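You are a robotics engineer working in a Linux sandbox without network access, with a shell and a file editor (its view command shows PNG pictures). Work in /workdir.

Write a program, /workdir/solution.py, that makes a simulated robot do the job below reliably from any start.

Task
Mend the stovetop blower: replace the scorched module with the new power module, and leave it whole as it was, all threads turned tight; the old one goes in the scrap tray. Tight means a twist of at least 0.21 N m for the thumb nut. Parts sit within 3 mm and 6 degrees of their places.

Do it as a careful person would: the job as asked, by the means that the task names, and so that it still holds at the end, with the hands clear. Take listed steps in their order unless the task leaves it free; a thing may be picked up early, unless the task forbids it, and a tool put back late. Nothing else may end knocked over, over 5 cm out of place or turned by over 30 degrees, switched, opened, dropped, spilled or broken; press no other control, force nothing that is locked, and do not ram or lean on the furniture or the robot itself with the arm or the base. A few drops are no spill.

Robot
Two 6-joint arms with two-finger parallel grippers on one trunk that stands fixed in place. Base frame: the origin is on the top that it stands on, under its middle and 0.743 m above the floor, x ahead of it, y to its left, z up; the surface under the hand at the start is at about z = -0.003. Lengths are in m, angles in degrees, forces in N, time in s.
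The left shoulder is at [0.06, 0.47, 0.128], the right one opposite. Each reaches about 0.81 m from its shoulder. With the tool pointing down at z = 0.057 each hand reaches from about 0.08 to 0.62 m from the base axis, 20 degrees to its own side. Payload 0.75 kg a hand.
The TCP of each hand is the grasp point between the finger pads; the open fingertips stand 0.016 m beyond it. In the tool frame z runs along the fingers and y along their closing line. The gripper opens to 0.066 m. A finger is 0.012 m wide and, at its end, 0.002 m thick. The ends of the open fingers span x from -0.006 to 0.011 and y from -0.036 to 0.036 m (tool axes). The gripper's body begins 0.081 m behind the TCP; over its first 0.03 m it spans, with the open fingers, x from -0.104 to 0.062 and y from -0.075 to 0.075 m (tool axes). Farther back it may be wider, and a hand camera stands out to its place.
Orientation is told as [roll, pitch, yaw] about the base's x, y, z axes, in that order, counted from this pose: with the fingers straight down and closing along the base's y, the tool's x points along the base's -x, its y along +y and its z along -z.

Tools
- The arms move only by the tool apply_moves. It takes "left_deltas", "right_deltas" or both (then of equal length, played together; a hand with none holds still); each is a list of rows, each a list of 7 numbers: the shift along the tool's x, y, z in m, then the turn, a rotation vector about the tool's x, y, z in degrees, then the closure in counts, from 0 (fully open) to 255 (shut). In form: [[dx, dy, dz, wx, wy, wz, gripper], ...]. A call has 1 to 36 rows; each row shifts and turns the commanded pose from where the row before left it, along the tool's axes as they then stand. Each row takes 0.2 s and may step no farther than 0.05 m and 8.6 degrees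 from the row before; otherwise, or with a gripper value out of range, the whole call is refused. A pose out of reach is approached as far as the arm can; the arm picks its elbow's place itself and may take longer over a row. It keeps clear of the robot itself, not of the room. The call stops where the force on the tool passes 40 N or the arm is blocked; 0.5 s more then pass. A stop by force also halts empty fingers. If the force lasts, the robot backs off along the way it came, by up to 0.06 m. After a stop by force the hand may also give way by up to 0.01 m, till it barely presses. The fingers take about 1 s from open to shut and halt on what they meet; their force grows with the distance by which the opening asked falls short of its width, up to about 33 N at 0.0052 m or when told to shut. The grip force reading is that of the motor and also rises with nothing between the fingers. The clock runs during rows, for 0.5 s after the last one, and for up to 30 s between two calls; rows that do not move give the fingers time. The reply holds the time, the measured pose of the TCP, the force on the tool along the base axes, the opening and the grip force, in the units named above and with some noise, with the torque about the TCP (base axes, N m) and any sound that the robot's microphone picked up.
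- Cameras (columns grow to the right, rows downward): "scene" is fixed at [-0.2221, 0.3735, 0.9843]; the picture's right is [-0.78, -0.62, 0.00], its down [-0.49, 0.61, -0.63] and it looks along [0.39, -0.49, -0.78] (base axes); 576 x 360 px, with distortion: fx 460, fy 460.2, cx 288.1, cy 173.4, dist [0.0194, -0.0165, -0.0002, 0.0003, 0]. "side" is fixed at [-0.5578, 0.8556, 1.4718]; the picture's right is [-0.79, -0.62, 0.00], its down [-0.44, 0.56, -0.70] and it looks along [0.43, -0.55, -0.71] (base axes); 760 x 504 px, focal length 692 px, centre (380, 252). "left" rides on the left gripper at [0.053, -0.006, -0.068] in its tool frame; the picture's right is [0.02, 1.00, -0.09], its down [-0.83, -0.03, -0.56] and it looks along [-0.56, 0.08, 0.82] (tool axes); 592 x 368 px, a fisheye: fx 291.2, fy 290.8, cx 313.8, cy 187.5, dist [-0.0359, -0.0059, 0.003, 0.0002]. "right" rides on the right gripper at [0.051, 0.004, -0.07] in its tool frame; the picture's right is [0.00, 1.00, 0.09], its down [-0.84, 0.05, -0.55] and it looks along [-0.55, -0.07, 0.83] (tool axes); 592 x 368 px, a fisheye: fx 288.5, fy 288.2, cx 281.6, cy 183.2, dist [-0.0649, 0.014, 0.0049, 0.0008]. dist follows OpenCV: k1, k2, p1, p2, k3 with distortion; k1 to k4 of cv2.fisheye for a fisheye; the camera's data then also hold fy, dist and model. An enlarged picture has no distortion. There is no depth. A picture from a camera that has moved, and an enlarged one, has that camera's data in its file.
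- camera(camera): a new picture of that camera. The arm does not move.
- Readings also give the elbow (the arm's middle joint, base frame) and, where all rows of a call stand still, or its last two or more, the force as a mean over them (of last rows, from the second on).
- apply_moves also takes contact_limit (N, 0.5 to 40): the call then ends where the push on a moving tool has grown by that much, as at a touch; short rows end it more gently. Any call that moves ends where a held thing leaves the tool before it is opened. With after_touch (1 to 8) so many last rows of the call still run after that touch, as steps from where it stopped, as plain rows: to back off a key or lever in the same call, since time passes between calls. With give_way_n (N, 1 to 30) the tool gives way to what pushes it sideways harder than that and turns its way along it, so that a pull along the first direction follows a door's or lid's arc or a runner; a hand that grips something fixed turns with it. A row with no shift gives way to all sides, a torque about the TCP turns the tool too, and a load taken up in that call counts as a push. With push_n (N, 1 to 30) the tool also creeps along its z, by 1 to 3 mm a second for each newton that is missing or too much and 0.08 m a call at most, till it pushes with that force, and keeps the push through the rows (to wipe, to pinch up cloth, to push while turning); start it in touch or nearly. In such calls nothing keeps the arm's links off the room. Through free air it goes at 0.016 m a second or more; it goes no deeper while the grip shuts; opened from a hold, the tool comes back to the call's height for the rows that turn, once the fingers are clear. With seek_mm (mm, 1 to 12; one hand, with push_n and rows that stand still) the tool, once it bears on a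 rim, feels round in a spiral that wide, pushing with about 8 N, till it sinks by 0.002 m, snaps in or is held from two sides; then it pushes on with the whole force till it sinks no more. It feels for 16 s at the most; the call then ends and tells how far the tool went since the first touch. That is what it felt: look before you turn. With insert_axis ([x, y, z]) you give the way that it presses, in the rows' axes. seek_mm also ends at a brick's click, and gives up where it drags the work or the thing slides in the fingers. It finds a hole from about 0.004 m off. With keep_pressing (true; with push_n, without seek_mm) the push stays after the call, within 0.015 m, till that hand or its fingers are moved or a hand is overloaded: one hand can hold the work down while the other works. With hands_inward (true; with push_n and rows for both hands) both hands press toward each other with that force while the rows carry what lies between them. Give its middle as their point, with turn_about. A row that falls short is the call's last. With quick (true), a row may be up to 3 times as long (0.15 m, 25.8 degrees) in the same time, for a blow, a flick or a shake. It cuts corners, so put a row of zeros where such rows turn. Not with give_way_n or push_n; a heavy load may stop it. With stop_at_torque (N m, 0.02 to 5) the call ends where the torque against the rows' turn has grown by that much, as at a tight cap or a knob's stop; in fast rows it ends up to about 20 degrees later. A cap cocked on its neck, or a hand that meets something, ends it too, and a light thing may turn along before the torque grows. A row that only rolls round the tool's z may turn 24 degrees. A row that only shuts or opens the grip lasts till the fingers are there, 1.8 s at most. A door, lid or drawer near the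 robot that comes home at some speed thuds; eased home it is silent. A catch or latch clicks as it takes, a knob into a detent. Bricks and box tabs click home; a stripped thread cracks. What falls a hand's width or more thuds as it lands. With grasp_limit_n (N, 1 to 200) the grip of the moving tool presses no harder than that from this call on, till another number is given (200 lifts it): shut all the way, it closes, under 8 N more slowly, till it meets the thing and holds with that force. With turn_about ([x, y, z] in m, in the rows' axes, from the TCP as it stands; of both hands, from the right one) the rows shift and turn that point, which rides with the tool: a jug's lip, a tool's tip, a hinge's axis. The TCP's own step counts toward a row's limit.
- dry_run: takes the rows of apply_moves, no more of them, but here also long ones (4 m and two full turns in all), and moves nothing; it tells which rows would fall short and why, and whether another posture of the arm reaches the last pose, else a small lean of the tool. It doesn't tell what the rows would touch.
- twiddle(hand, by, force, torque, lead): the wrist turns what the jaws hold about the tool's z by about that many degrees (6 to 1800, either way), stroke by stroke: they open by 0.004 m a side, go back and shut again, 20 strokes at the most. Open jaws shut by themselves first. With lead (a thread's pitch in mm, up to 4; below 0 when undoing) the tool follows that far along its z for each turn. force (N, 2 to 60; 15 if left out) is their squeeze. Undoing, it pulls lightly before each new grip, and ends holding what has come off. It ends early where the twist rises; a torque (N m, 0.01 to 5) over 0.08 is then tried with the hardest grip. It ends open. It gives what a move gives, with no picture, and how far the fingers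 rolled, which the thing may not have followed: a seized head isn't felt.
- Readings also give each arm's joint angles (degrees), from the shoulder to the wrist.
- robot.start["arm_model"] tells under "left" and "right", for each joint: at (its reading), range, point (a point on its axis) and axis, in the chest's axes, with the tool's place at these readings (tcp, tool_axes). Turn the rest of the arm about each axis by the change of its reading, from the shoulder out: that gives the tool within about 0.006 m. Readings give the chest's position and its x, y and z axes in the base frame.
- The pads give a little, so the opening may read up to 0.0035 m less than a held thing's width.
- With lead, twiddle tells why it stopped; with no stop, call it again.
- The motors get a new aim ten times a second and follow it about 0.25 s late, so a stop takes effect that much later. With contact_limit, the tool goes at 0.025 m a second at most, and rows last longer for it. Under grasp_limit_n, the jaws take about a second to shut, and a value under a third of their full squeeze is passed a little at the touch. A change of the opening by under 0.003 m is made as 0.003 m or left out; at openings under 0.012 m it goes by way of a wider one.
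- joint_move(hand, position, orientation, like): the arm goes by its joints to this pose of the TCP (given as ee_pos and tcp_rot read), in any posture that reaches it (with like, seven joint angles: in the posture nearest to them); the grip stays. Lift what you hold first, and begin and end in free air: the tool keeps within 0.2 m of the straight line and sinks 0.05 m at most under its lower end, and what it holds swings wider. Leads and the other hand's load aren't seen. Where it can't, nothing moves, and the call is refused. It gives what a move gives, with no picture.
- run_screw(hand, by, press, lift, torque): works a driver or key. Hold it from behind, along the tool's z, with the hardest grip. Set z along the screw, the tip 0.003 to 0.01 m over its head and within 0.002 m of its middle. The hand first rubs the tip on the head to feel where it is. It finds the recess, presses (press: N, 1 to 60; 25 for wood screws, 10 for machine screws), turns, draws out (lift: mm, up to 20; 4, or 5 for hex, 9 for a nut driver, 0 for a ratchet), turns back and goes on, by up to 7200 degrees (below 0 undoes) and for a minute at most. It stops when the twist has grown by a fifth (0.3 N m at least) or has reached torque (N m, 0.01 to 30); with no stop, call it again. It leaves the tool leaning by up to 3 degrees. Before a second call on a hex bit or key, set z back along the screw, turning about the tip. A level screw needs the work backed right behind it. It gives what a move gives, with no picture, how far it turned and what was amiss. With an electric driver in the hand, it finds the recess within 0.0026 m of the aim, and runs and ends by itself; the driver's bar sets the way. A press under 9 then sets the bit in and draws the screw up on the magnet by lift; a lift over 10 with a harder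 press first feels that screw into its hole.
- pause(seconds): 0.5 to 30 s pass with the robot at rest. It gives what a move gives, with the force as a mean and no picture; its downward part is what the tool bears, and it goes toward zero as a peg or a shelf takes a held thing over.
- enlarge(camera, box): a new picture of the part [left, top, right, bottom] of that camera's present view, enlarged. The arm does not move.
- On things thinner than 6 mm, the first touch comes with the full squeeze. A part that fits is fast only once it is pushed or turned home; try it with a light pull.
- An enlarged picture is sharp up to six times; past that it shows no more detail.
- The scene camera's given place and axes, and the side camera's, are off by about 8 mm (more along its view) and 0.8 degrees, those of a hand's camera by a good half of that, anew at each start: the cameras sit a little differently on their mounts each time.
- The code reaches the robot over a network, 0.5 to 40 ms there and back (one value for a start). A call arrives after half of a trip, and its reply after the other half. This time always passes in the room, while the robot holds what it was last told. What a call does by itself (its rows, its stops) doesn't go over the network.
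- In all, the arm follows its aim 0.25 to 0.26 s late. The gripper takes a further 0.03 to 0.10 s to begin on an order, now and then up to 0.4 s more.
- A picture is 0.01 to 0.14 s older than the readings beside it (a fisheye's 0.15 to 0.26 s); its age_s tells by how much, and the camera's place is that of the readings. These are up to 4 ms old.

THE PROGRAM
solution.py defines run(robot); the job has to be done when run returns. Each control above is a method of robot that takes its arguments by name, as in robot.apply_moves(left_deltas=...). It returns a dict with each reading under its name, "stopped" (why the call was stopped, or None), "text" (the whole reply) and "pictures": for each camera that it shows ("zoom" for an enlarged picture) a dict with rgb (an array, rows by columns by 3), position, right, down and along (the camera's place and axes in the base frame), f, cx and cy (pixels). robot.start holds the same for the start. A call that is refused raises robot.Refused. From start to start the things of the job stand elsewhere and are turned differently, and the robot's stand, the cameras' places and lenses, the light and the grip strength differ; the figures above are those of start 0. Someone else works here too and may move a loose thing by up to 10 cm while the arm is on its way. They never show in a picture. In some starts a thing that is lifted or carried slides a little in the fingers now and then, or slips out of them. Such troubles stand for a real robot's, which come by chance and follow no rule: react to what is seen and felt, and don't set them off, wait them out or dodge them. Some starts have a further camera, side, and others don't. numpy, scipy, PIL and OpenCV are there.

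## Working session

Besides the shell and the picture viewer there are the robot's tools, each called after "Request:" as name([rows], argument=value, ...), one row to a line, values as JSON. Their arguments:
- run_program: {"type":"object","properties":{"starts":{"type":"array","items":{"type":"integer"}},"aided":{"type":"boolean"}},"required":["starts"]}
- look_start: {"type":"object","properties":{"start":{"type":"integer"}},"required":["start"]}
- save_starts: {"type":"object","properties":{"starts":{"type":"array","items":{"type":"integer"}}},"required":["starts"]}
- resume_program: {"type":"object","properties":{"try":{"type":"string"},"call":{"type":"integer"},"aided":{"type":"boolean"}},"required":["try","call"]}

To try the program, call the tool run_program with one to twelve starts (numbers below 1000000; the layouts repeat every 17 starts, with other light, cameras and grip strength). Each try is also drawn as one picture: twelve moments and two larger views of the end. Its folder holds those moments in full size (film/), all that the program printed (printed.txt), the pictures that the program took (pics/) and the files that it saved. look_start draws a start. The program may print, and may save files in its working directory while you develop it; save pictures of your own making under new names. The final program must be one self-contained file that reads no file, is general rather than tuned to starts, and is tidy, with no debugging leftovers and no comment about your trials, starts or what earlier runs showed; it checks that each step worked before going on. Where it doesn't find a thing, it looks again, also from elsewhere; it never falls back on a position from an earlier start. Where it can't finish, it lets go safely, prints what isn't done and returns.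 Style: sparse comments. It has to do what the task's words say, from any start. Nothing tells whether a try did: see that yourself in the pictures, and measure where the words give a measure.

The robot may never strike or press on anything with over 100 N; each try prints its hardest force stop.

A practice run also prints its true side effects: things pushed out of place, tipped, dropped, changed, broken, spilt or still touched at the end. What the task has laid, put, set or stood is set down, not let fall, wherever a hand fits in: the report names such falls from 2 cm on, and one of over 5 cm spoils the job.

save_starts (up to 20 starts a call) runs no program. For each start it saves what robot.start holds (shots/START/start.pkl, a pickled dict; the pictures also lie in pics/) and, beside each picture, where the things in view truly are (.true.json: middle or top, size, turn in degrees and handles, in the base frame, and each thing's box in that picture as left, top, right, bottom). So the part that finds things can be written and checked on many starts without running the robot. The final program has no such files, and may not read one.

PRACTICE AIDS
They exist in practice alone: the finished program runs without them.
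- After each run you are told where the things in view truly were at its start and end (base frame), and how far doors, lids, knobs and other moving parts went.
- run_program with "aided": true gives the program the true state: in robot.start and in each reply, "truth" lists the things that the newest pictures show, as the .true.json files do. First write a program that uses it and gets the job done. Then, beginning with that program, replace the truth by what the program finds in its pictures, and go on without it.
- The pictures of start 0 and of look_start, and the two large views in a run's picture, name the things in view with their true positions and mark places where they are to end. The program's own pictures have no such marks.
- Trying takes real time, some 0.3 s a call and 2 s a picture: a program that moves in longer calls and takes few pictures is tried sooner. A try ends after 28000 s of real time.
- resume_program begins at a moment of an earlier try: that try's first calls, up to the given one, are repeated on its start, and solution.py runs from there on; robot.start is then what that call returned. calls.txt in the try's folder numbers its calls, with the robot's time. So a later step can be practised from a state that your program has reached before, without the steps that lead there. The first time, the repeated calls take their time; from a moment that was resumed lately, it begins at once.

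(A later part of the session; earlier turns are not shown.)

```bash
cd /workdir && cat dev/parts/7_look.py dev/parts/9_job.py
```

```text
# ---------------------------------------------------------------- keeping track of things

SYMMETRY = {"nut": 20, "module": 90, "copper": 180, "sink": 180, "tray": 180, "bracket": 360, "foot": 360}
SURE = {"nut": 0.5, "module": 0.56, "copper": 0.54, "sink": 0.54, "tray": 0.35, "bracket": 0.42, "foot": 0.4}


def assembly(bench, thing):
    """The shape of a thing with all that is mounted on it, and the shapes that may hide it."""
    parts = bench.carried_by(thing)
    return Shape.union([thing.shape] + [part.shape.at(part.local) for part in parts]), bench.bodies([thing, *parts])


def locate(bench, view, thing, T, radius):
    """Fits a thing to the view within radius of T; gives the score and the pose."""
    def merit(fit):
        return fit[0] - 0.004 * length(offset(T, fit[1])[3:5])

    shape, covers = assembly(bench, thing)
    spread, steps = np.array([0.004, 0.004, 0.004, 3, 3, 3]), [[0] * 5 + [yaw] for yaw in (0, -5, 5, -10, 10)]
    if thing.carrier:
        _, across, along = view.tool()[:3, :3].T
        steps = [np.r_[slide * MM * along, tilt * across] for slide in range(-6, 9, 2) for tilt in range(-12, 13, 2)]
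    elif thing.kind != "bracket":
        spread = np.array([0.005, 0.005, view.arm.doubt, 0.2, 0.2, 6])
    near = refine(view, shape, T, spread, covers)
    if near[0] > SURE[thing.kind] + 0.16:
        return near
    found = view.match(shape, [nudge(T, step) for step in steps], radius, covers, keep=6, axes=T[:3, :3])
    fits = [refine(view, shape, G, 2 * spread, covers, (20, 14, 9, 6, 4, 3)[first:])
            for _, G in [near, *found] for first in (0, 2)]
    far = refine(view, shape, max(fits, key=merit)[1], spread, covers)
    return far if merit(far) > merit(near) + 0.01 else near


def look(arm, thing, radius=0.02):
    """Measures a thing, or the blower that it is mounted on; gives the view, or None if it isn't there."""
    bench = arm.bench
    whole = bench.foot if thing.carrier is bench.foot else thing
    view = arm.zoom(thing.body().centre, whole.shape.radius + radius)
    score, T = locate(bench, view, whole, whole.here(), radius)
    note("look", whole.name, score, offset(whole.here(), T) * [1e3, 1e3, 1e3, 1, 1, 1], show=(view, *assembly(bench, whole), T))
    if score < SURE[whole.kind]:
        return None
    whole.place(T, whole.carrier)
    return view


def misfit(bench, view, thing):
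    """Measures how a mounted part sits; gives its offset from the seat in the blower's axes."""
    tight = thing.kind == "nut"
    spread = [0.0004, 0.0004, 0.004, 1, 1, 0.01] if tight else [0.002, 0.002, 0.002, 2, 2, 2]
    covers = bench.bodies([thing])
    score, T = best_of([refine(view, thing.shape, raised(thing.here(), height), spread, covers)
                        for height in (-2 * MM, 0, 2 * MM)])
    note("misfit", thing.name, score, offset(thing.seat, inverse(bench.foot.here()) @ T) * [1e3, 1e3, 1e3, 1, 1, 1], show=(view, thing.shape, covers, T))
    if score < SURE[thing.kind] * 0.8:
        raise Trouble(f"the {thing.name} isn't seen in its seat")
    return offset(thing.seat, inverse(bench.foot.here()) @ T)


def lying(bench, thing):
    """The pose in which a thing rests on the table; the bracket leans back on a blade."""
    T = turn(x=-43 if thing.kind == "bracket" else 0)
    return raised(T, bench.table - apply(T, thing.shape.corners)[:, 2].min())


def candidates(bench, views, thing):
    """Poses at which the thing may lie under these views, the likeliest first."""
    shape, rest, found = assembly(bench, thing)[0], lying(bench, thing), []
    yaws = (0,) if thing.kind == "nut" else range(0, SYMMETRY[thing.kind], 10)
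    tiles, radius = ((-0.12, 0, 0.12), 0.065) if shape.high[2] > 0.05 else ((0,), 0.2)
    for view, x, y in itertools.product(views, tiles, tiles):
        eye, sight = view.camera()[:3, 3], view.tool()[:3, :3] @ SIGHT
        centre = (eye + sight * (bench.table - eye[2]) / sight[2])[:2] + [x, y]
        found += view.match(shape, [shift(*centre) @ turn(z=yaw) @ rest for yaw in yaws], radius, colour=thing.colour)
    twins = [other.here() for other in bench.things if other.kind == thing.kind and other is not thing]
    return [T for _, T in sorted(found, key=lambda result: -result[0])
            if -0.07 < T[0, 3] < 0.58 and abs(T[1, 3]) < 0.6 and all(length((T - twin)[:2, 3]) > 0.02 for twin in twins)]


def confirm(bench, thing, T):
    """Takes a close look at a place where the thing may be."""
    arm, body = bench.arm_for(T), assembly(bench, thing)[0].at(T)
    if not arm.overlook(body.centre, np.clip(body.high[2] + 0.13, 0.2, 0.33)):
        return False
    view = arm.zoom(body.centre, body.radius + 0.04)
    score, T = locate(bench, view, thing, T, 0.04)
    note("confirm", thing.name, score, T[:3, 3] * 1e3, show=(view, *assembly(bench, thing), T))
    if score >= SURE[thing.kind]:
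        thing.place(T)
    return score >= SURE[thing.kind]


def scan(bench):
    """Pictures of the whole table from both hands."""
    views = []
    for arm in bench.arms:
        for x, y, yaw, lean in ((0.13, 0.29, 0, 10), (0.08, 0.14, 0, 10), (0.22, 0.14, 0, 10), (0.3, 0.14, 180, 20),
                                (0.3, 0.33, 180, 20)):
            arm.travel(arm.via(shift(x, y * arm.sign, 0.36) @ turn(z=yaw) @ turn(y=lean) @ DOWN))
            views.append(arm.glance())
        arm.go_home()
    return views


def find_blower(bench, views):
    """Looks down on each likely nut till the whole blower shows."""
    nuts = sorted((nut for view in views for nut in spot_nuts(view)), key=lambda nut: -nut[0])
    for spin, (_, top) in zip((0, 60, -60, 120, -120, 0, 60, -60), nuts):
        arm = bench.arm_for(pose(top))
        score, T = spot_blower(arm.glance()) if arm.overlook(top, 0.36, spin) else (0, None)
        note("blower", score, top * 1e3)
        arm.go_home()
        if score > 0.22:
            return T
    raise Trouble("the blower can't be found")


def search(bench, thing, views=None):
    """Finds a thing in these views or round its last place, or else anywhere on the table."""
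    if views is None:
        arm = bench.arm_for(thing.here())
        views = [arm.glance()] if arm.overlook(thing.here()[:3, 3], 0.36) else []
    for again in (False, True):
        if any(confirm(bench, thing, T) for T in candidates(bench, scan(bench) if again else views, thing)[:3 + 3 * again]):
            return
    raise Trouble(f"the {thing.name} can't be found")


def tune(arm, known):
    """Calibrates an arm on views of the whole blower from all round."""
    bench, views = arm.bench, []
    T = bench.foot.here()
    crown = apply(T, [0, 0, 0.14])
    for spin, outward, sideways in ((0, 0, 0), (50, 25, 15), (100, 5, -15), (150, 20, 0), (60, 30, -20), (0, 35, 0),
                                    (-60, 10, -20), (-100, 25, 20), (-150, 10, 0), (-30, 5, 20)):
        if arm.overlook(crown, 0.285 + outward * MM, spin, outward, sideways):
            views.append(arm.zoom(crown, 0.1))
    arm.go_home()
    return calibrate(arm, views, T, bench.scale, known)
# ---------------------------------------------------------------- the job

def fitter(bench, thing):
    return bench.arm_for(bench.foot.here() @ thing.seat, 0.52) if thing.kind == "nut" else bench.main


def lay_ready(bench, thing):
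    fetch(fitter(bench, thing), thing)


def take_off(bench, thing):
    arm = thing.carrier if thing.carrier in bench.arms else fitter(bench, thing)
    if thing.kind == "nut" and thing.carrier is bench.foot:
        undo(arm, thing)
    if thing.kind == "copper" and thing.carrier:
        sink = next(other for other in bench.things if other.kind == "sink")
        set_down(arm, thing, [sink.here() @ shift(z=sink.shape.high[2]) @ turn(z=yaw) for yaw in (0, 180)])
    elif thing.carrier:
        set_down(arm, thing, parking([arm], thing))


def scrap(bench, thing):
    tray = bench.tray
    if not confirm(bench, tray, tray.here()):
        search(bench, tray)
    arm = bench.arm_for(tray.here())
    places = [raised(tray.here(), 4 * MM) @ turn(z=yaw) for yaw in range(0, 360, 90)]
    fetch(arm, thing)
    set_down(arm, thing, places)


def put_on(bench, thing):
    lay_ready(bench, thing)
    mount(fitter(bench, thing), thing)


def tighten(bench, nut):
    do_up(fitter(bench, nut), nut)


def finish(bench, foot):
    for arm in bench.arms:
        arm.go_home()


class Job:
    def __init__(self, robot):
        self.bench = Bench(robot)
        self.steps = [(self.survey, None)]

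    def survey(self, bench, _):
        for arm in bench.arms:
            arm.jump(arm.joints(arm.home))
        views = scan(bench)
        T = find_blower(bench, views)
        bench.foot = bench.add("blower", "foot")
        bench.foot.place(T)
        bench.add("bracket", "bracket", carrier=bench.foot)
        bench.fixtures.append(spot_leaflet(views, bench.table, bench.bodies()))
        note("leaflet", bench.fixtures[-1].corners[:, :2].mean(0) * 1e3)
        bench.main = bench.arm_for(shift(y=-0.02) @ T)
        T, bench.scale = tune(bench.main, False)
        note("tuned", T[:3, 3] * 1e3, heading(T[:2, 0]), bench.scale * 100)
        bench.things, bench.table = [], T[2, 3]
        bench.foot = foot = bench.add("blower", "foot")
        foot.place(T)
        old = bench.add("scorched module", "module", carrier=foot, colour="dark")
        stack = [bench.add(name, kind, carrier=foot)
                 for name, kind in (("copper plate", "copper"), ("heat sink", "sink"), ("motor bracket", "bracket"))]
        nuts = [bench.add(name, "nut", carrier=foot, colour="brass", x=x)
                for name, x in (("first nut", -STUD_X), ("second nut", STUD_X))]
        new = bench.add("power module", "module", colour="white")
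        bench.tray = bench.add("scrap tray", "tray", colour="red")
        with contextlib.suppress(Trouble):
            tune(bench.main.partner, True)
        for thing in (new, bench.tray):
            search(bench, thing, views)
        self.steps += [(lay_ready, new)] + [(take_off, part) for part in nuts + stack[::-1]] + [(scrap, old)]
        self.steps += [(put_on, part) for part in (new, *stack)]
        self.steps += [(action, nut) for nut in nuts[::-1] for action in (put_on, tighten)] + [(finish, foot)]

    def perform(self, action, thing):
        action(self.bench, thing)


def run(robot):
    job = Job(robot)
    while job.steps:
        job.perform(*job.steps.pop(0))
```

```bash
cd /workdir && cat dev/parts/8_work.py
```

```text
# ---------------------------------------------------------------- handling

# where the fingertips go (mm), the hand's turns, the width (mm), the squeeze (N) and the weight (kg)
Grip = namedtuple("Grip", "point spins width squeeze load")
GRIP = {"nut": Grip((0, 0, 3.2), range(0, 360, 30), 25, 15, 0),
        "bracket": Grip((0, -4, 17), (90, 270), 28, 200, 0.15),
        "sink": Grip((0, 0, 19), (0, 180), 50, 200, 0.15),
        "copper": Grip((0, 0, 2), (0, 180), 40, 200, 0.3),
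        "module": Grip((0, 0, 3.8), (0, 90, 180, 270), 40, 25, 0)}
SPIRAL = [(0, 0), (0, 0), (1, 0), (-1, 0), (0, 1), (0, -1), (1.3, 1.3), (-1.3, -1.3), (1.3, -1.3), (-1.3, 1.3)]


def width(bench, thing):
    return GRIP[thing.kind].width * bench.scale * MM


def opening(bench, thing):
    return min(OPEN, width(bench, thing) + (0.009 if thing.kind == "nut" and thing.carrier else 0.018))


def back(thing):
    return shift(z=-0.036 if thing.kind == "nut" else -0.055)


def holds(arm, thing):
    return abs(arm.gap - width(arm.bench, thing)) < 4.5 * MM and arm.closure == 255


def grips(bench, thing):
    """Tool poses in the thing's frame with a small cost for leaning, the upright ones first."""
    point = np.array(GRIP[thing.kind].point) * bench.scale * MM
    for lean, spin in itertools.product((0, 8, -8, 16, -16, 25, -25), GRIP[thing.kind].spins):
        grip = pose(point) @ turn(z=spin) @ DOWN @ turn(y=lean) @ inverse(PAD)
        if PALM.at(grip).clearance([thing.shape], AMPLE) > 2 * MM:
            yield abs(lean) * 0.3 * MM, grip


def seats(bench, thing):
    yaws = range(0, 360, SYMMETRY[thing.kind]) if thing.kind in ("nut", "module") else [0]
    return [bench.foot.here() @ thing.seat @ turn(z=yaw) for yaw in yaws]


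def stud_top(bench):
    return bench.foot.here()[2, 3] + STUD_TOP * bench.scale * MM


def lift(bench, T):
    """How far a thing at T has to rise to be free."""
    mounted = length(T[:2, 3] - bench.foot.here()[:2, 3]) < 0.06 and T[2, 3] > bench.table + 0.05
    return stud_top(bench) - T[2, 3] + 0.018 if mounted else 0.04


def parking(arms, thing):
    """Free places on the table that these arms can reach, the handiest first."""
    bench, cell = arms[0].bench, 0.004
    free = np.ones((400, 400), "u1")
    free[:187] = 0
    kept = [other.body() for other in bench.things if other.kind in ("foot", "tray", "module") and other is not thing]
    for bodies, margin in ((bench.bodies([thing]), 1), (kept, 9)):
        for _, corners in Shape.union(bodies).solids:
            outline = cv2.convexHull((corners[:, 1::-1] / cell + 200).astype("i4"))
            cv2.polylines(cv2.fillConvexPoly(free, outline, 0), [outline], True, 0, margin)
    distance = cv2.distanceTransform(free, cv2.DIST_L2, 5) * cell
    spots = np.mgrid[0:0.47:0.02, -0.36:0.37:0.02].reshape(2, -1).T
    reach = np.array([length(spots - arm.shoulder[:2]) for arm in arms])
    effort = 0.3 * length(spots - bench.foot.here()[:2, 3]) + (abs(reach - 0.33).max(0) - 0.07).clip(0)
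    effort += 1.5 * cv2.dilate(distance, np.ones((25, 25)))[tuple((spots / cell + 200).astype(int).T)]
    rest, places = lying(bench, thing), []
    for yaw in range(0, 360, 15 if thing.kind in ("sink", "copper") else 30):
        prints = spots[:, None] + apply(turn(z=yaw) @ rest, thing.shape.edges[::5, :3])[:, :2]
        space = distance[tuple((prints / cell + 200).astype(int).T)].min(0)
        cost = effort + np.maximum(8 * (0.03 - space), 2 * (space - 0.03))
        usable = (space > 0.014) & (abs(reach - 0.37) < REACH - 0.38).all(0)
        places += [(cost[k], shift(*spots[k]) @ turn(z=yaw) @ rest) for k in np.flatnonzero(usable)]
    return [T for _, T in sorted(places, key=lambda place: place[0])[:1200]]


def room_at(arm, thing, T, grip, obstacles):
    tool = T @ grip
    if not arm.reaches(tool @ back(thing), raised(tool, lift(arm.bench, T))):
        return -1
    room = arm.room(tool, opening(arm.bench, thing), obstacles)
    return room if room <= 0 else arm.room(tool @ back(thing), opening(arm.bench, thing), obstacles, room)


def best_place(arm, thing, grip, places):
    obstacles, best = arm.obstacles([thing]), (-1, None)
    for T in places:
        best = best_of([best, (room_at(arm, thing, T, grip, obstacles), T)])
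        if best[0] >= AMPLE - MM:
            break
    return best


def best_grip(arm, thing, places):
    """The grip that leaves the hand most room, both here and at one of the places."""
    obstacles, best = arm.obstacles([thing]), (0, None)
    for cost, grip in grips(arm.bench, thing):
        room = room_at(arm, thing, thing.here(), grip, obstacles) if AMPLE - cost > best[0] else -1
        if room - cost > best[0]:
            best = best_of([best, (min(room, best_place(arm, thing, grip, places)[0]) - cost, grip)])
    note("grip", thing.name, best[0] * 1e3)
    return best[1]


def approach(arm, thing, choose):
    """Brings the open hand over a thing, following it if it has been moved; gives the grip and the view."""
    bench = arm.bench
    arm.jaws(opening(bench, thing))
    for _ in range(4):
        grip, expected = choose(), thing.here()
        if grip is None:
            raise Trouble(f"the hand can't get at the {thing.name}")
        arm.travel(expected @ grip @ back(thing))
        view = look(arm, thing)
        if not view:
            search(bench, thing.carrier or thing)
        elif length(offset(expected, thing.here()) * [1, 1, 1, MM, MM, MM]) < 0.008:
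            return grip, view
    raise Trouble(f"the {thing.name} doesn't stay in place")


def pick(arm, thing, places):
    grip, _ = approach(arm, thing, lambda: best_grip(arm, thing, places))
    arm.align(PAD, thing.here() @ grip @ PAD, 0, MM)
    arm.jaws(0, GRIP[thing.kind].squeeze)
    note("closed", thing.name, (arm.gap - width(arm.bench, thing)) * 1e3, offset(thing.here() @ grip, arm.here()) * [1e3, 1e3, 1e3, 1, 1, 1])
    take_up(arm, thing)


def take_up(arm, thing):
    if not holds(arm, thing):
        raise Trouble(f"the fingers missed the {thing.name}")
    thing.place(thing.here(), arm)
    arm.load = GRIP[thing.kind].load
    arm.move(raised(arm.here(), lift(arm.bench, thing.here())), 0.004, free=False)
    check_load(arm, thing)


def check_load(arm, thing):
    """Makes sure that the thing is still held, and measures how it sits in the fingers."""
    if not holds(arm, thing):
        raise Trouble(f"the {thing.name} has slipped out")
    look(arm, thing, 0.012)


def let_go(arm, thing):
    arm.jaws(opening(arm.bench, thing))
    arm.load = 0
    arm.move(arm.here() @ back(thing), 0.008)


def lower(arm, thing, T):
    arm.move(raised(T, 4 * MM) @ inverse(thing.local), 0.004, free=False)
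    arm.touch_down()


def bring(arm, thing, places):
    """Holds a thing over one of the places, which it gives."""
    room, T = best_place(arm, thing, inverse(thing.local), places)
    if room <= 0:
        raise Trouble(f"there is no room to put the {thing.name} down")
    arm.travel(raised(T, lift(arm.bench, T)) @ inverse(thing.local))
    check_load(arm, thing)
    return T


def set_down(arm, thing, places):
    if thing.carrier is not arm:
        pick(arm, thing, places)
    lower(arm, thing, bring(arm, thing, places))
    thing.place(thing.here())
    let_go(arm, thing)
    if not look(arm, thing):
        search(arm.bench, thing)


def fetch(arm, thing):
    """Has the other hand pass on a thing that is out of this one's reach."""
    bench = arm.bench
    if thing.carrier is bench.foot:
        far = arm is not bench.main and thing.kind != "nut"
    else:
        far = thing.carrier is not arm if thing.carrier else arm.span(thing.here()) > REACH
    if far:
        set_down(arm.partner, thing, parking(bench.arms, thing))


def sight_blower(arm, thing):
    """Measures the blower past the held part, for which the long parts have to step aside."""
    foot, start = arm.bench.foot, arm.here()
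    if thing.kind in ("copper", "sink"):
        sides = [pose(y * foot.here()[:3, 1]) @ start for y in (-0.06, 0.06)]
        arm.travel(max(sides, key=lambda T: arm.room(T, arm.gap, arm.obstacles()) - 0.01 * arm.span(T)))
    if not look(arm, foot):
        search(arm.bench, foot)
        raise Trouble("the blower has moved")
    if thing.kind in ("copper", "sink"):
        bring(arm, thing, seats(arm.bench, thing))


def thread_on(arm, thing, goal):
    """Feels for the studs with the part's holes."""
    bench = arm.bench
    holes = np.array([[-1, 0, 0], [1, 0, 0]]) * STUD_X * bench.scale * MM * (thing.kind != "nut")
    for x, y in SPIRAL:
        mouth = shift(1.2 * MM * x, 1.2 * MM * y, stud_top(bench) - goal[2, 3]) @ goal
        arm.align(thing.local, mouth, 3 * MM, 0.5 * MM, 0.004)
        arm.dip(thing.here()[2, 3] - mouth[2, 3] + 5 * MM, free=False)
        check_load(arm, thing)
        depth = stud_top(bench) - apply(thing.here(), holes)[:, 2]
        note("entry", x, y, depth * 1e3, offset(goal, thing.here()) * [1e3, 1e3, 1e3, 1, 1, 1])
        if depth.min() > 2.2 * MM:
            return
        arm.move(raised(arm.here(), depth.max() + 0.012), 0.004, free=False)
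        check_load(arm, thing)
    raise Trouble(f"the {thing.name} doesn't go onto the studs")


def mount(arm, thing):
    bench = arm.bench
    if thing.carrier is not arm:
        pick(arm, thing, seats(bench, thing))
    goal = inverse(bench.foot.here()) @ bring(arm, thing, seats(bench, thing))
    sight_blower(arm, thing)
    goal = bench.foot.here() @ goal
    if thing.kind == "module":
        arm.move(raised(goal, 0.016) @ inverse(thing.local), 0.006)
        check_load(arm, thing)
        arm.align(thing.local, raised(goal, 2 * MM), 3 * MM, 0.35 * MM, 0.004)
    else:
        thread_on(arm, thing, goal)
    if thing.kind in ("module", "nut"):
        arm.touch_down()
    else:
        lower(arm, thing, goal)
    note("mounted", thing.name, offset(goal, thing.here()) * [1e3, 1e3, 1e3, 1, 1, 1])
    rise = thing.here()[2, 3] - goal[2, 3] if thing.kind == "nut" else 0
    thing.carrier, thing.local = bench.foot, raised(thing.seat, rise)
    let_go(arm, thing)
    view = look(arm, thing)
    if not view:
        raise Trouble("the blower has moved")
    misfit(bench, view, thing)


# ---------------------------------------------------------------- the thumb nuts

PITCH = MM


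class Spanner:
    """Open fingers astride a nut, which turn it in strokes that stay clear of the motor and the blades."""

    def __init__(self, arm, nut):
        self.arm, self.nut, self.bench = arm, nut, arm.bench
        self.wide = opening(self.bench, nut)
        nut.local = raised(nut.seat, nut.local[2, 3] - nut.seat[2, 3])
        grip, view = approach(arm, nut, self.choose)
        self.pad = nut.local @ grip @ PAD
        self.rise = self.measure(view)
        arm.move(self.bench.foot.here() @ self.pad @ inverse(PAD) @ shift(z=-0.025))
        self.centre()

    def choose(self):
        """The grip in the middle of the longest free stroke."""
        arm, obstacles = self.arm, self.arm.obstacles([self.nut])
        tips = raised(self.bench.foot.here() @ self.nut.seat, 6 * MM)
        tools = [tips @ turn(z=yaw) @ DOWN @ inverse(PAD) for yaw in range(0, 360, 5)]
        room = np.array([arm.room(T, self.wide, obstacles) for T in tools])
        for self.half in range(40, 10, -5):
            swept = np.array([np.roll(room, k) for k in range(-self.half // 5, self.half // 5 + 1)]).T
            merit, T = best_of([(rooms.min() + 0.02 * rooms.mean(), T) for rooms, T in zip(swept, tools)
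                                if arm.reaches(T @ back(self.nut)) and abs(arm.joints(T)[5]) < JOINT_HIGH[5] - self.half])
            if merit > 7.5 * MM:
                note("stroke room", self.half * 2, heading((inverse(self.bench.foot.here()) @ T)[:2, 0]), arm.joints(T))
                return inverse(self.nut.here()) @ T
        return None

    def centre(self, height=0):
        self.axis, self.angle = raised(self.bench.foot.here() @ self.pad, height), 0
        self.arm.align(PAD, self.axis, 0, 0.7 * MM, 0.004)
        self.arm.relax()

    def measure(self, view=None):
        """How far the nut stands above its seat."""
        view = view or look(self.arm, self.nut)
        if not view:
            raise Trouble("the blower has moved")
        self.rise = misfit(self.bench, view, self.nut)[2]
        self.nut.local = raised(self.nut.seat, self.rise)
        return self.rise

    def keep_centred(self):
        miss = offset(self.bench.foot.here() @ self.pad, self.arm.here() @ PAD)
        note("off centre", miss[:3] * 1e3, self.arm.gap * 1e3)
        if length(miss[:2]) > 2 * MM or abs(miss[2]) > 1.6 * MM:
            self.centre()

    def station(self, angle):
        q = self.arm.dipped(PAD, self.axis @ turn(z=angle))
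        return np.r_[self.arm.q[:3], q[3:]]

    def swing(self, angle, step=20):
        """Rows that turn the hand about the nut, clockwise from above, to this angle."""
        angles = np.linspace(self.angle, angle, int(np.ceil(abs(angle - self.angle) / step)) + 1)
        stations, self.angle = [self.station(a) for a in angles], angle
        return self.arm.rows(stations[1:], stations[0]) + self.arm.rest(1)

    def spin(self, angle, firm=False):
        """Turns the nut by about that angle in whole strokes; gives how far it rose."""
        arm, rows, end, before = self.arm, [], np.sign(angle) * self.half, self.rise
        self.keep_centred()
        for _ in range(max(1, int(angle / (2 * end)))):
            rows += self.swing(-end) + arm.jaw_rows(0, 1 + firm)
            rows += self.swing(end, 6 if firm else 20) + arm.jaw_rows(self.wide)
        arm.squeeze = 200 if firm else 15
        arm.play(rows)
        return self.measure() - before

    def comes_off(self):
        """Tries the nut with a light pull, and keeps hold of it if it is free."""
        arm, rise = self.arm, self.rise
        self.centre(rise - 3.5 * MM)
        arm.jaws(0, GRIP["nut"].squeeze)
        start = arm.here()
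        arm.dip(-5 * MM, free=False)
        pulled = (arm.here() - start)[2, 3]
        self.nut.local = raised(self.nut.seat, rise + pulled / 2)
        if self.measure() > rise + max(0.6 * pulled, 1.5 * MM):
            return True
        arm.dip(pulled, free=False)
        arm.jaws(self.wide)
        self.measure()
        return False

    def step(self, angle):
        """One short turn with the full grip; gives the twist that the wrist bears after it."""
        arm, sense, rows = self.arm, np.sign(angle), []
        if abs(self.angle + angle) > self.half or arm.closure < 255:
            rows = arm.jaw_rows(self.wide) + self.swing(-sense * self.half) + arm.jaw_rows(0, 2)
        arm.squeeze = 200
        arm.play(rows + self.swing(self.angle + angle, 6))
        note("step", self.angle, (arm.aim - arm.q)[5], arm.twist * 10, arm.gap * 1e3, (arm.here() @ PAD - self.axis)[:3, 3] * 1e3)
        return sense * (0.225 * (arm.aim - arm.q)[5] + arm.twist) / 2


def undo(arm, nut):
    spanner, rising = Spanner(arm, nut), False
    for _ in range(40):
        if rising:
            rising = spanner.spin(-250) > 0.25 * PITCH
        elif spanner.rise > 4 * MM and spanner.comes_off():
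            return take_up(arm, nut)
        else:
            spanner.spin(-100, firm=True)
            rising = True
    raise Trouble(f"the {nut.name} doesn't come loose")


def do_up(arm, nut):
    spanner = Spanner(arm, nut)
    for _ in range(25):
        if spanner.rise < 1.5 * MM:
            break
        spanner.spin(min(400, (spanner.rise - 1.2 * MM) / PITCH * 360))
    spanner.keep_centred()
    twist = 0
    for _ in range(80):
        twist = spanner.step(13 if twist < 0.2 else 4)
        if twist > 0.42:
            break
    arm.relax()
    arm.jaws(spanner.wide)
    spanner.measure()
    let_go(arm, nut)
```

```bash
cd /workdir && cat dev/parts/1_geometry.py dev/parts/2_models.py
```

```text
"""Mend the stovetop blower: strip it down, swap its module, and build it up again."""
import contextlib
import itertools
from collections import namedtuple

import cv2
import numpy as np
from scipy.optimize import least_squares
from scipy.spatial import ConvexHull
from scipy.spatial.transform import Rotation

MM = 0.001
DEG = np.pi / 180


class Trouble(Exception):
    """A step that could not be done."""


# ---------------------------------------------------------------- poses

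def pose(position=(0, 0, 0), rotation=None):
    T = np.eye(4)
    T[:3, 3] = position
    if rotation is not None:
        T[:3, :3] = rotation
    return T


def shift(x=0.0, y=0.0, z=0.0):
    return pose((x, y, z))


def turn(x=0.0, y=0.0, z=0.0):
    return pose(rotation=cv2.Rodrigues(np.array([x, y, z], float) * DEG)[0])


def inverse(T):
    return np.linalg.inv(T)


def apply(T, points):
    return np.asarray(points) @ T[:3, :3].T + T[:3, 3]


def nudge(T, step):
    """Shifts T and turns it about its own origin, both along the outer axes."""
    return pose(T[:3, 3] + step[:3], turn(*step[3:6])[:3, :3] @ T[:3, :3])


def offset(A, B):
    """The step that nudges A into B."""
    swing = Rotation.from_matrix(B[:3, :3] @ A[:3, :3].T).as_rotvec(degrees=True)
    return np.r_[B[:3, 3] - A[:3, 3], swing]


def raised(T, height):
    return shift(z=height) @ T


def heading(vector):
    return np.arctan2(vector[1], vector[0]) / DEG


def length(vectors):
    return np.linalg.norm(vectors, axis=-1)


def unit(vectors):
    return vectors / (length(vectors)[..., None] + 1e-12)


# ---------------------------------------------------------------- shapes

def block(xs, ys, zs):
    return np.array(list(itertools.product(xs, ys, zs)), float)


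def drum(x, y, radius, zs, sides=24):
    angles = np.arange(sides) * 2 * np.pi / sides
    return np.array([(x + radius * np.cos(a), y + radius * np.sin(a), z) for z in zs for a in angles])


def stitches(a, b, normal, other, spacing):
    """Rows of point, tangent and the two face normals along one edge."""
    count = max(1, round(length(b - a) / spacing))
    return [np.r_[a + (b - a) * (k + 0.5) / count, unit(b - a), normal, other] for k in range(count)]


class Shape:
    """Convex solids, with points along their edges."""

    def __init__(self, solids, edges):
        self.solids, self.edges = solids, edges
        self.corners = np.vstack([corners for _, corners in solids])
        self.low, self.high = self.corners.min(0), self.corners.max(0)
        self.centre, self.radius = (self.low + self.high) / 2, length((self.high - self.low)[:2]) / 2

    @classmethod
    def build(cls, solids, holes=(), scale=1.0, spacing=2.5):
        hulls, edges = [], []
        for corners in solids:
            hull = ConvexHull(corners)
            planes = np.unique(hull.equations.round(5), axis=0)
            hulls.append((planes * [1, 1, 1, scale * MM], corners[hull.vertices] * scale * MM))
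            for i, k in np.ndindex(hull.neighbors.shape):
                j = hull.neighbors[i, k]
                normals = hull.equations[[i, j], :3]
                if i < j and normals[0] @ normals[1] < 0.9999:
                    edges += stitches(*corners[np.delete(hull.simplices[i], k)], *normals, spacing)
        for x, y, z, radius in holes:
            rim = drum(x, y, radius, [z], 20)
            for a, b in zip(rim, np.roll(rim, 1, 0)):
                edges += stitches(a, b, (0, 0, 1), (0, 0, 0), spacing)
        edges = np.array(edges)
        edges[:, :3] *= scale * MM
        return cls(hulls, edges)

    @classmethod
    def union(cls, shapes):
        return cls([s for shape in shapes for s in shape.solids], np.vstack([s.edges for s in shapes]))

    def at(self, T):
        back = inverse(T)
        edges = (self.edges.reshape(-1, 3) @ T[:3, :3].T).reshape(-1, 12)
        edges[:, :3] += T[:3, 3]
        return Shape([(planes @ back, apply(T, corners)) for planes, corners in self.solids], edges)

    def outline(self, eye):
        """Creases that face the eye, and the silhouettes of round faces."""
        points, _, first, second = np.split(self.edges, 4, axis=1)
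        facing = [((eye - points) * normal).sum(1) > 0 for normal in (first, second)]
        crease = (first * second).sum(1) < 0.7
        return self.edges[np.where(crease, facing[0] | facing[1], facing[0] ^ facing[1]), :6]

    def hides(self, eye, points, slack=-0.15 * MM):
        hidden = np.zeros(len(points), bool)
        for planes, _ in self.solids:
            rate = (points - eye) @ planes[:, :3].T + 1e-12
            cut = (slack - planes[:, :3] @ eye - planes[:, 3]) / rate
            hidden |= np.where(rate < 0, cut, 0).max(1) < np.where(rate > 0, cut, 1).min(1).clip(max=1)
        return hidden

    def distance(self, points, limit):
        points = points[((points > self.low - limit) & (points < self.high + limit)).all(1)]
        for planes, corners in self.solids:
            near = ((points > corners.min(0) - limit) & (points < corners.max(0) + limit)).all(1)
            if near.any():
                limit = min(limit, (points[near] @ planes[:, :3].T + planes[:, 3]).max(1).min())
                if limit < 0:
                    break
        return limit

    def clearance(self, others, limit):
        for other in others:
            if limit > 0 and (self.low < other.high + limit).all() and (self.high > other.low - limit).all():
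                limit = self.distance(other.edges[:, :3], other.distance(self.edges[:, :3], limit))
        return limit


# ---------------------------------------------------------------- the parts, in mm at scale 1

STUD_X, STUD_TOP = 50, 156.5
SEAT = {"foot": 0, "module": 78, "copper": 90, "sink": 98, "bracket": 136, "nut": 143}
SHAFT = shift(z=24.5) @ turn(x=90)
BLADE = ((9, 4), (25, 11), (48, 16), (65, 12), (71.5, 4))


def seat(kind, scale, x=0):
    return shift(x * scale * MM, 0, SEAT[kind] * scale * MM)


def bores(z):
    return [(x, 0, z, 3.2) for x in (-STUD_X, STUD_X)]


def propeller(angle):
    blade = np.array([(r, side * w, t) for r, w in BLADE for side in (-1, 1) for t in (-1, 1)])
    blades = [apply(shift(z=37) @ turn(z=angle + 90 * k) @ turn(x=20), blade) for k in range(4)]
    return [apply(SHAFT, solid) for solid in blades + [drum(0, 0, 11, (30, 53.5), 16)]]


def model(kind, scale, angle=0.0):
    studs = (-STUD_X, STUD_X)
    if kind == "foot":
        rims = [block((-23, 23), (s * 21, s * 23), (78, 80)) for s in (-1, 1)]
        solids = [block((-62, 62), (-42, 42), (0, 7.5)), block((-62, 62), (-26, 26), (70, 78))]
        solids += rims + [apply(turn(z=90), rim) for rim in rims]
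        solids += [np.vstack([drum(x, 0, 2.5, (78, STUD_TOP - 0.6), 16), drum(x, 0, 1.9, [STUD_TOP], 16)]) for x in studs]
        return Shape.build(solids, (), scale)
    if kind == "module":
        return Shape.build([block((-20, 20), (-20, 20), (0, 12))], (), scale, 1.5)
    if kind == "copper":
        return Shape.build([block((-60, 60), (-20, 20), (0, 8))], bores(8), scale)
    if kind == "sink":
        fins = [block((x - 1.1, x + 1.1), (-25, 25), (5, 38)) for x in np.linspace(-36, 36, 9)]
        tubes = [drum(x, 0, 8, (5, 38)) for x in studs]
        return Shape.build([block((-62, 62), (-25, 25), (0, 5))] + fins + tubes, bores(38), scale, 4)
    if kind == "bracket":
        solids = [block((-60, 60), (-15, 15), (0, 7)), apply(SHAFT, drum(0, 0, 14.2, (-16, 26)))]
        return Shape.build(solids + propeller(angle), bores(7), scale)
    if kind == "nut":
        return Shape.build([drum(0, 0, 12.8, (5, 15), 36), drum(0, 0, 7, (0, 5))], [(0, 0, 15, 3)], scale)
    walls = [block((-62, 62), (s * 44.5, s * 47.5), (4, 24)) for s in (-1, 1)]
    walls += [block((s * 59, s * 62), (-47.5, 47.5), (4, 24)) for s in (-1, 1)]
    return Shape.build(walls + [block((-62, 62), (-47.5, 47.5), (0, 4))], spacing=5)


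FINGER = Shape.build([np.vstack([block((-2.6, 7.8), (0, 1.5), [16.8]), block((-20, 21), (6, 26), [-36]),
                                 block((-27, 27), (8.5, 28), (-55, -72))])], spacing=4)
PALM = Shape.build([block((-20, 20), (-30, 30), (-58, -78)), block((-22, 22), (-75, 75), (-78, -102)),
                    block((40, 64), (-17, 17), (-68, -125)), block((-108, 40), (-23, 23), (-90, -140)),
                    block((-35, 35), (-35, 35), (-100, -230))], spacing=8)
PAD = shift(2.6 * MM, 0, 16.8 * MM)
SLEEVE = Shape.build([drum(0, 0, 42, (-30, 330), 8)], spacing=15)
POLE = Shape.build([np.vstack([drum(0, 0, 58, (-10, 25), 12), drum(0, 0, 36, [125], 12)]),
                    np.vstack([drum(0, 0, 24, (0, 110), 8), drum(-200, 0, 24, (0, 600), 8)])], spacing=10)
BASES = [Shape.build([block((-90, 190), (y - 110, y + 110), (-10, 25)), drum(60, y, 90, (25, 180), 12)], spacing=15)
         for y in (-470, 470)]


def fingers(gap):
    return Shape.union([FINGER.at(np.diag([1, side, 1, 1.0]) @ shift(y=gap / 2)) for side in (-1, 1)])
```

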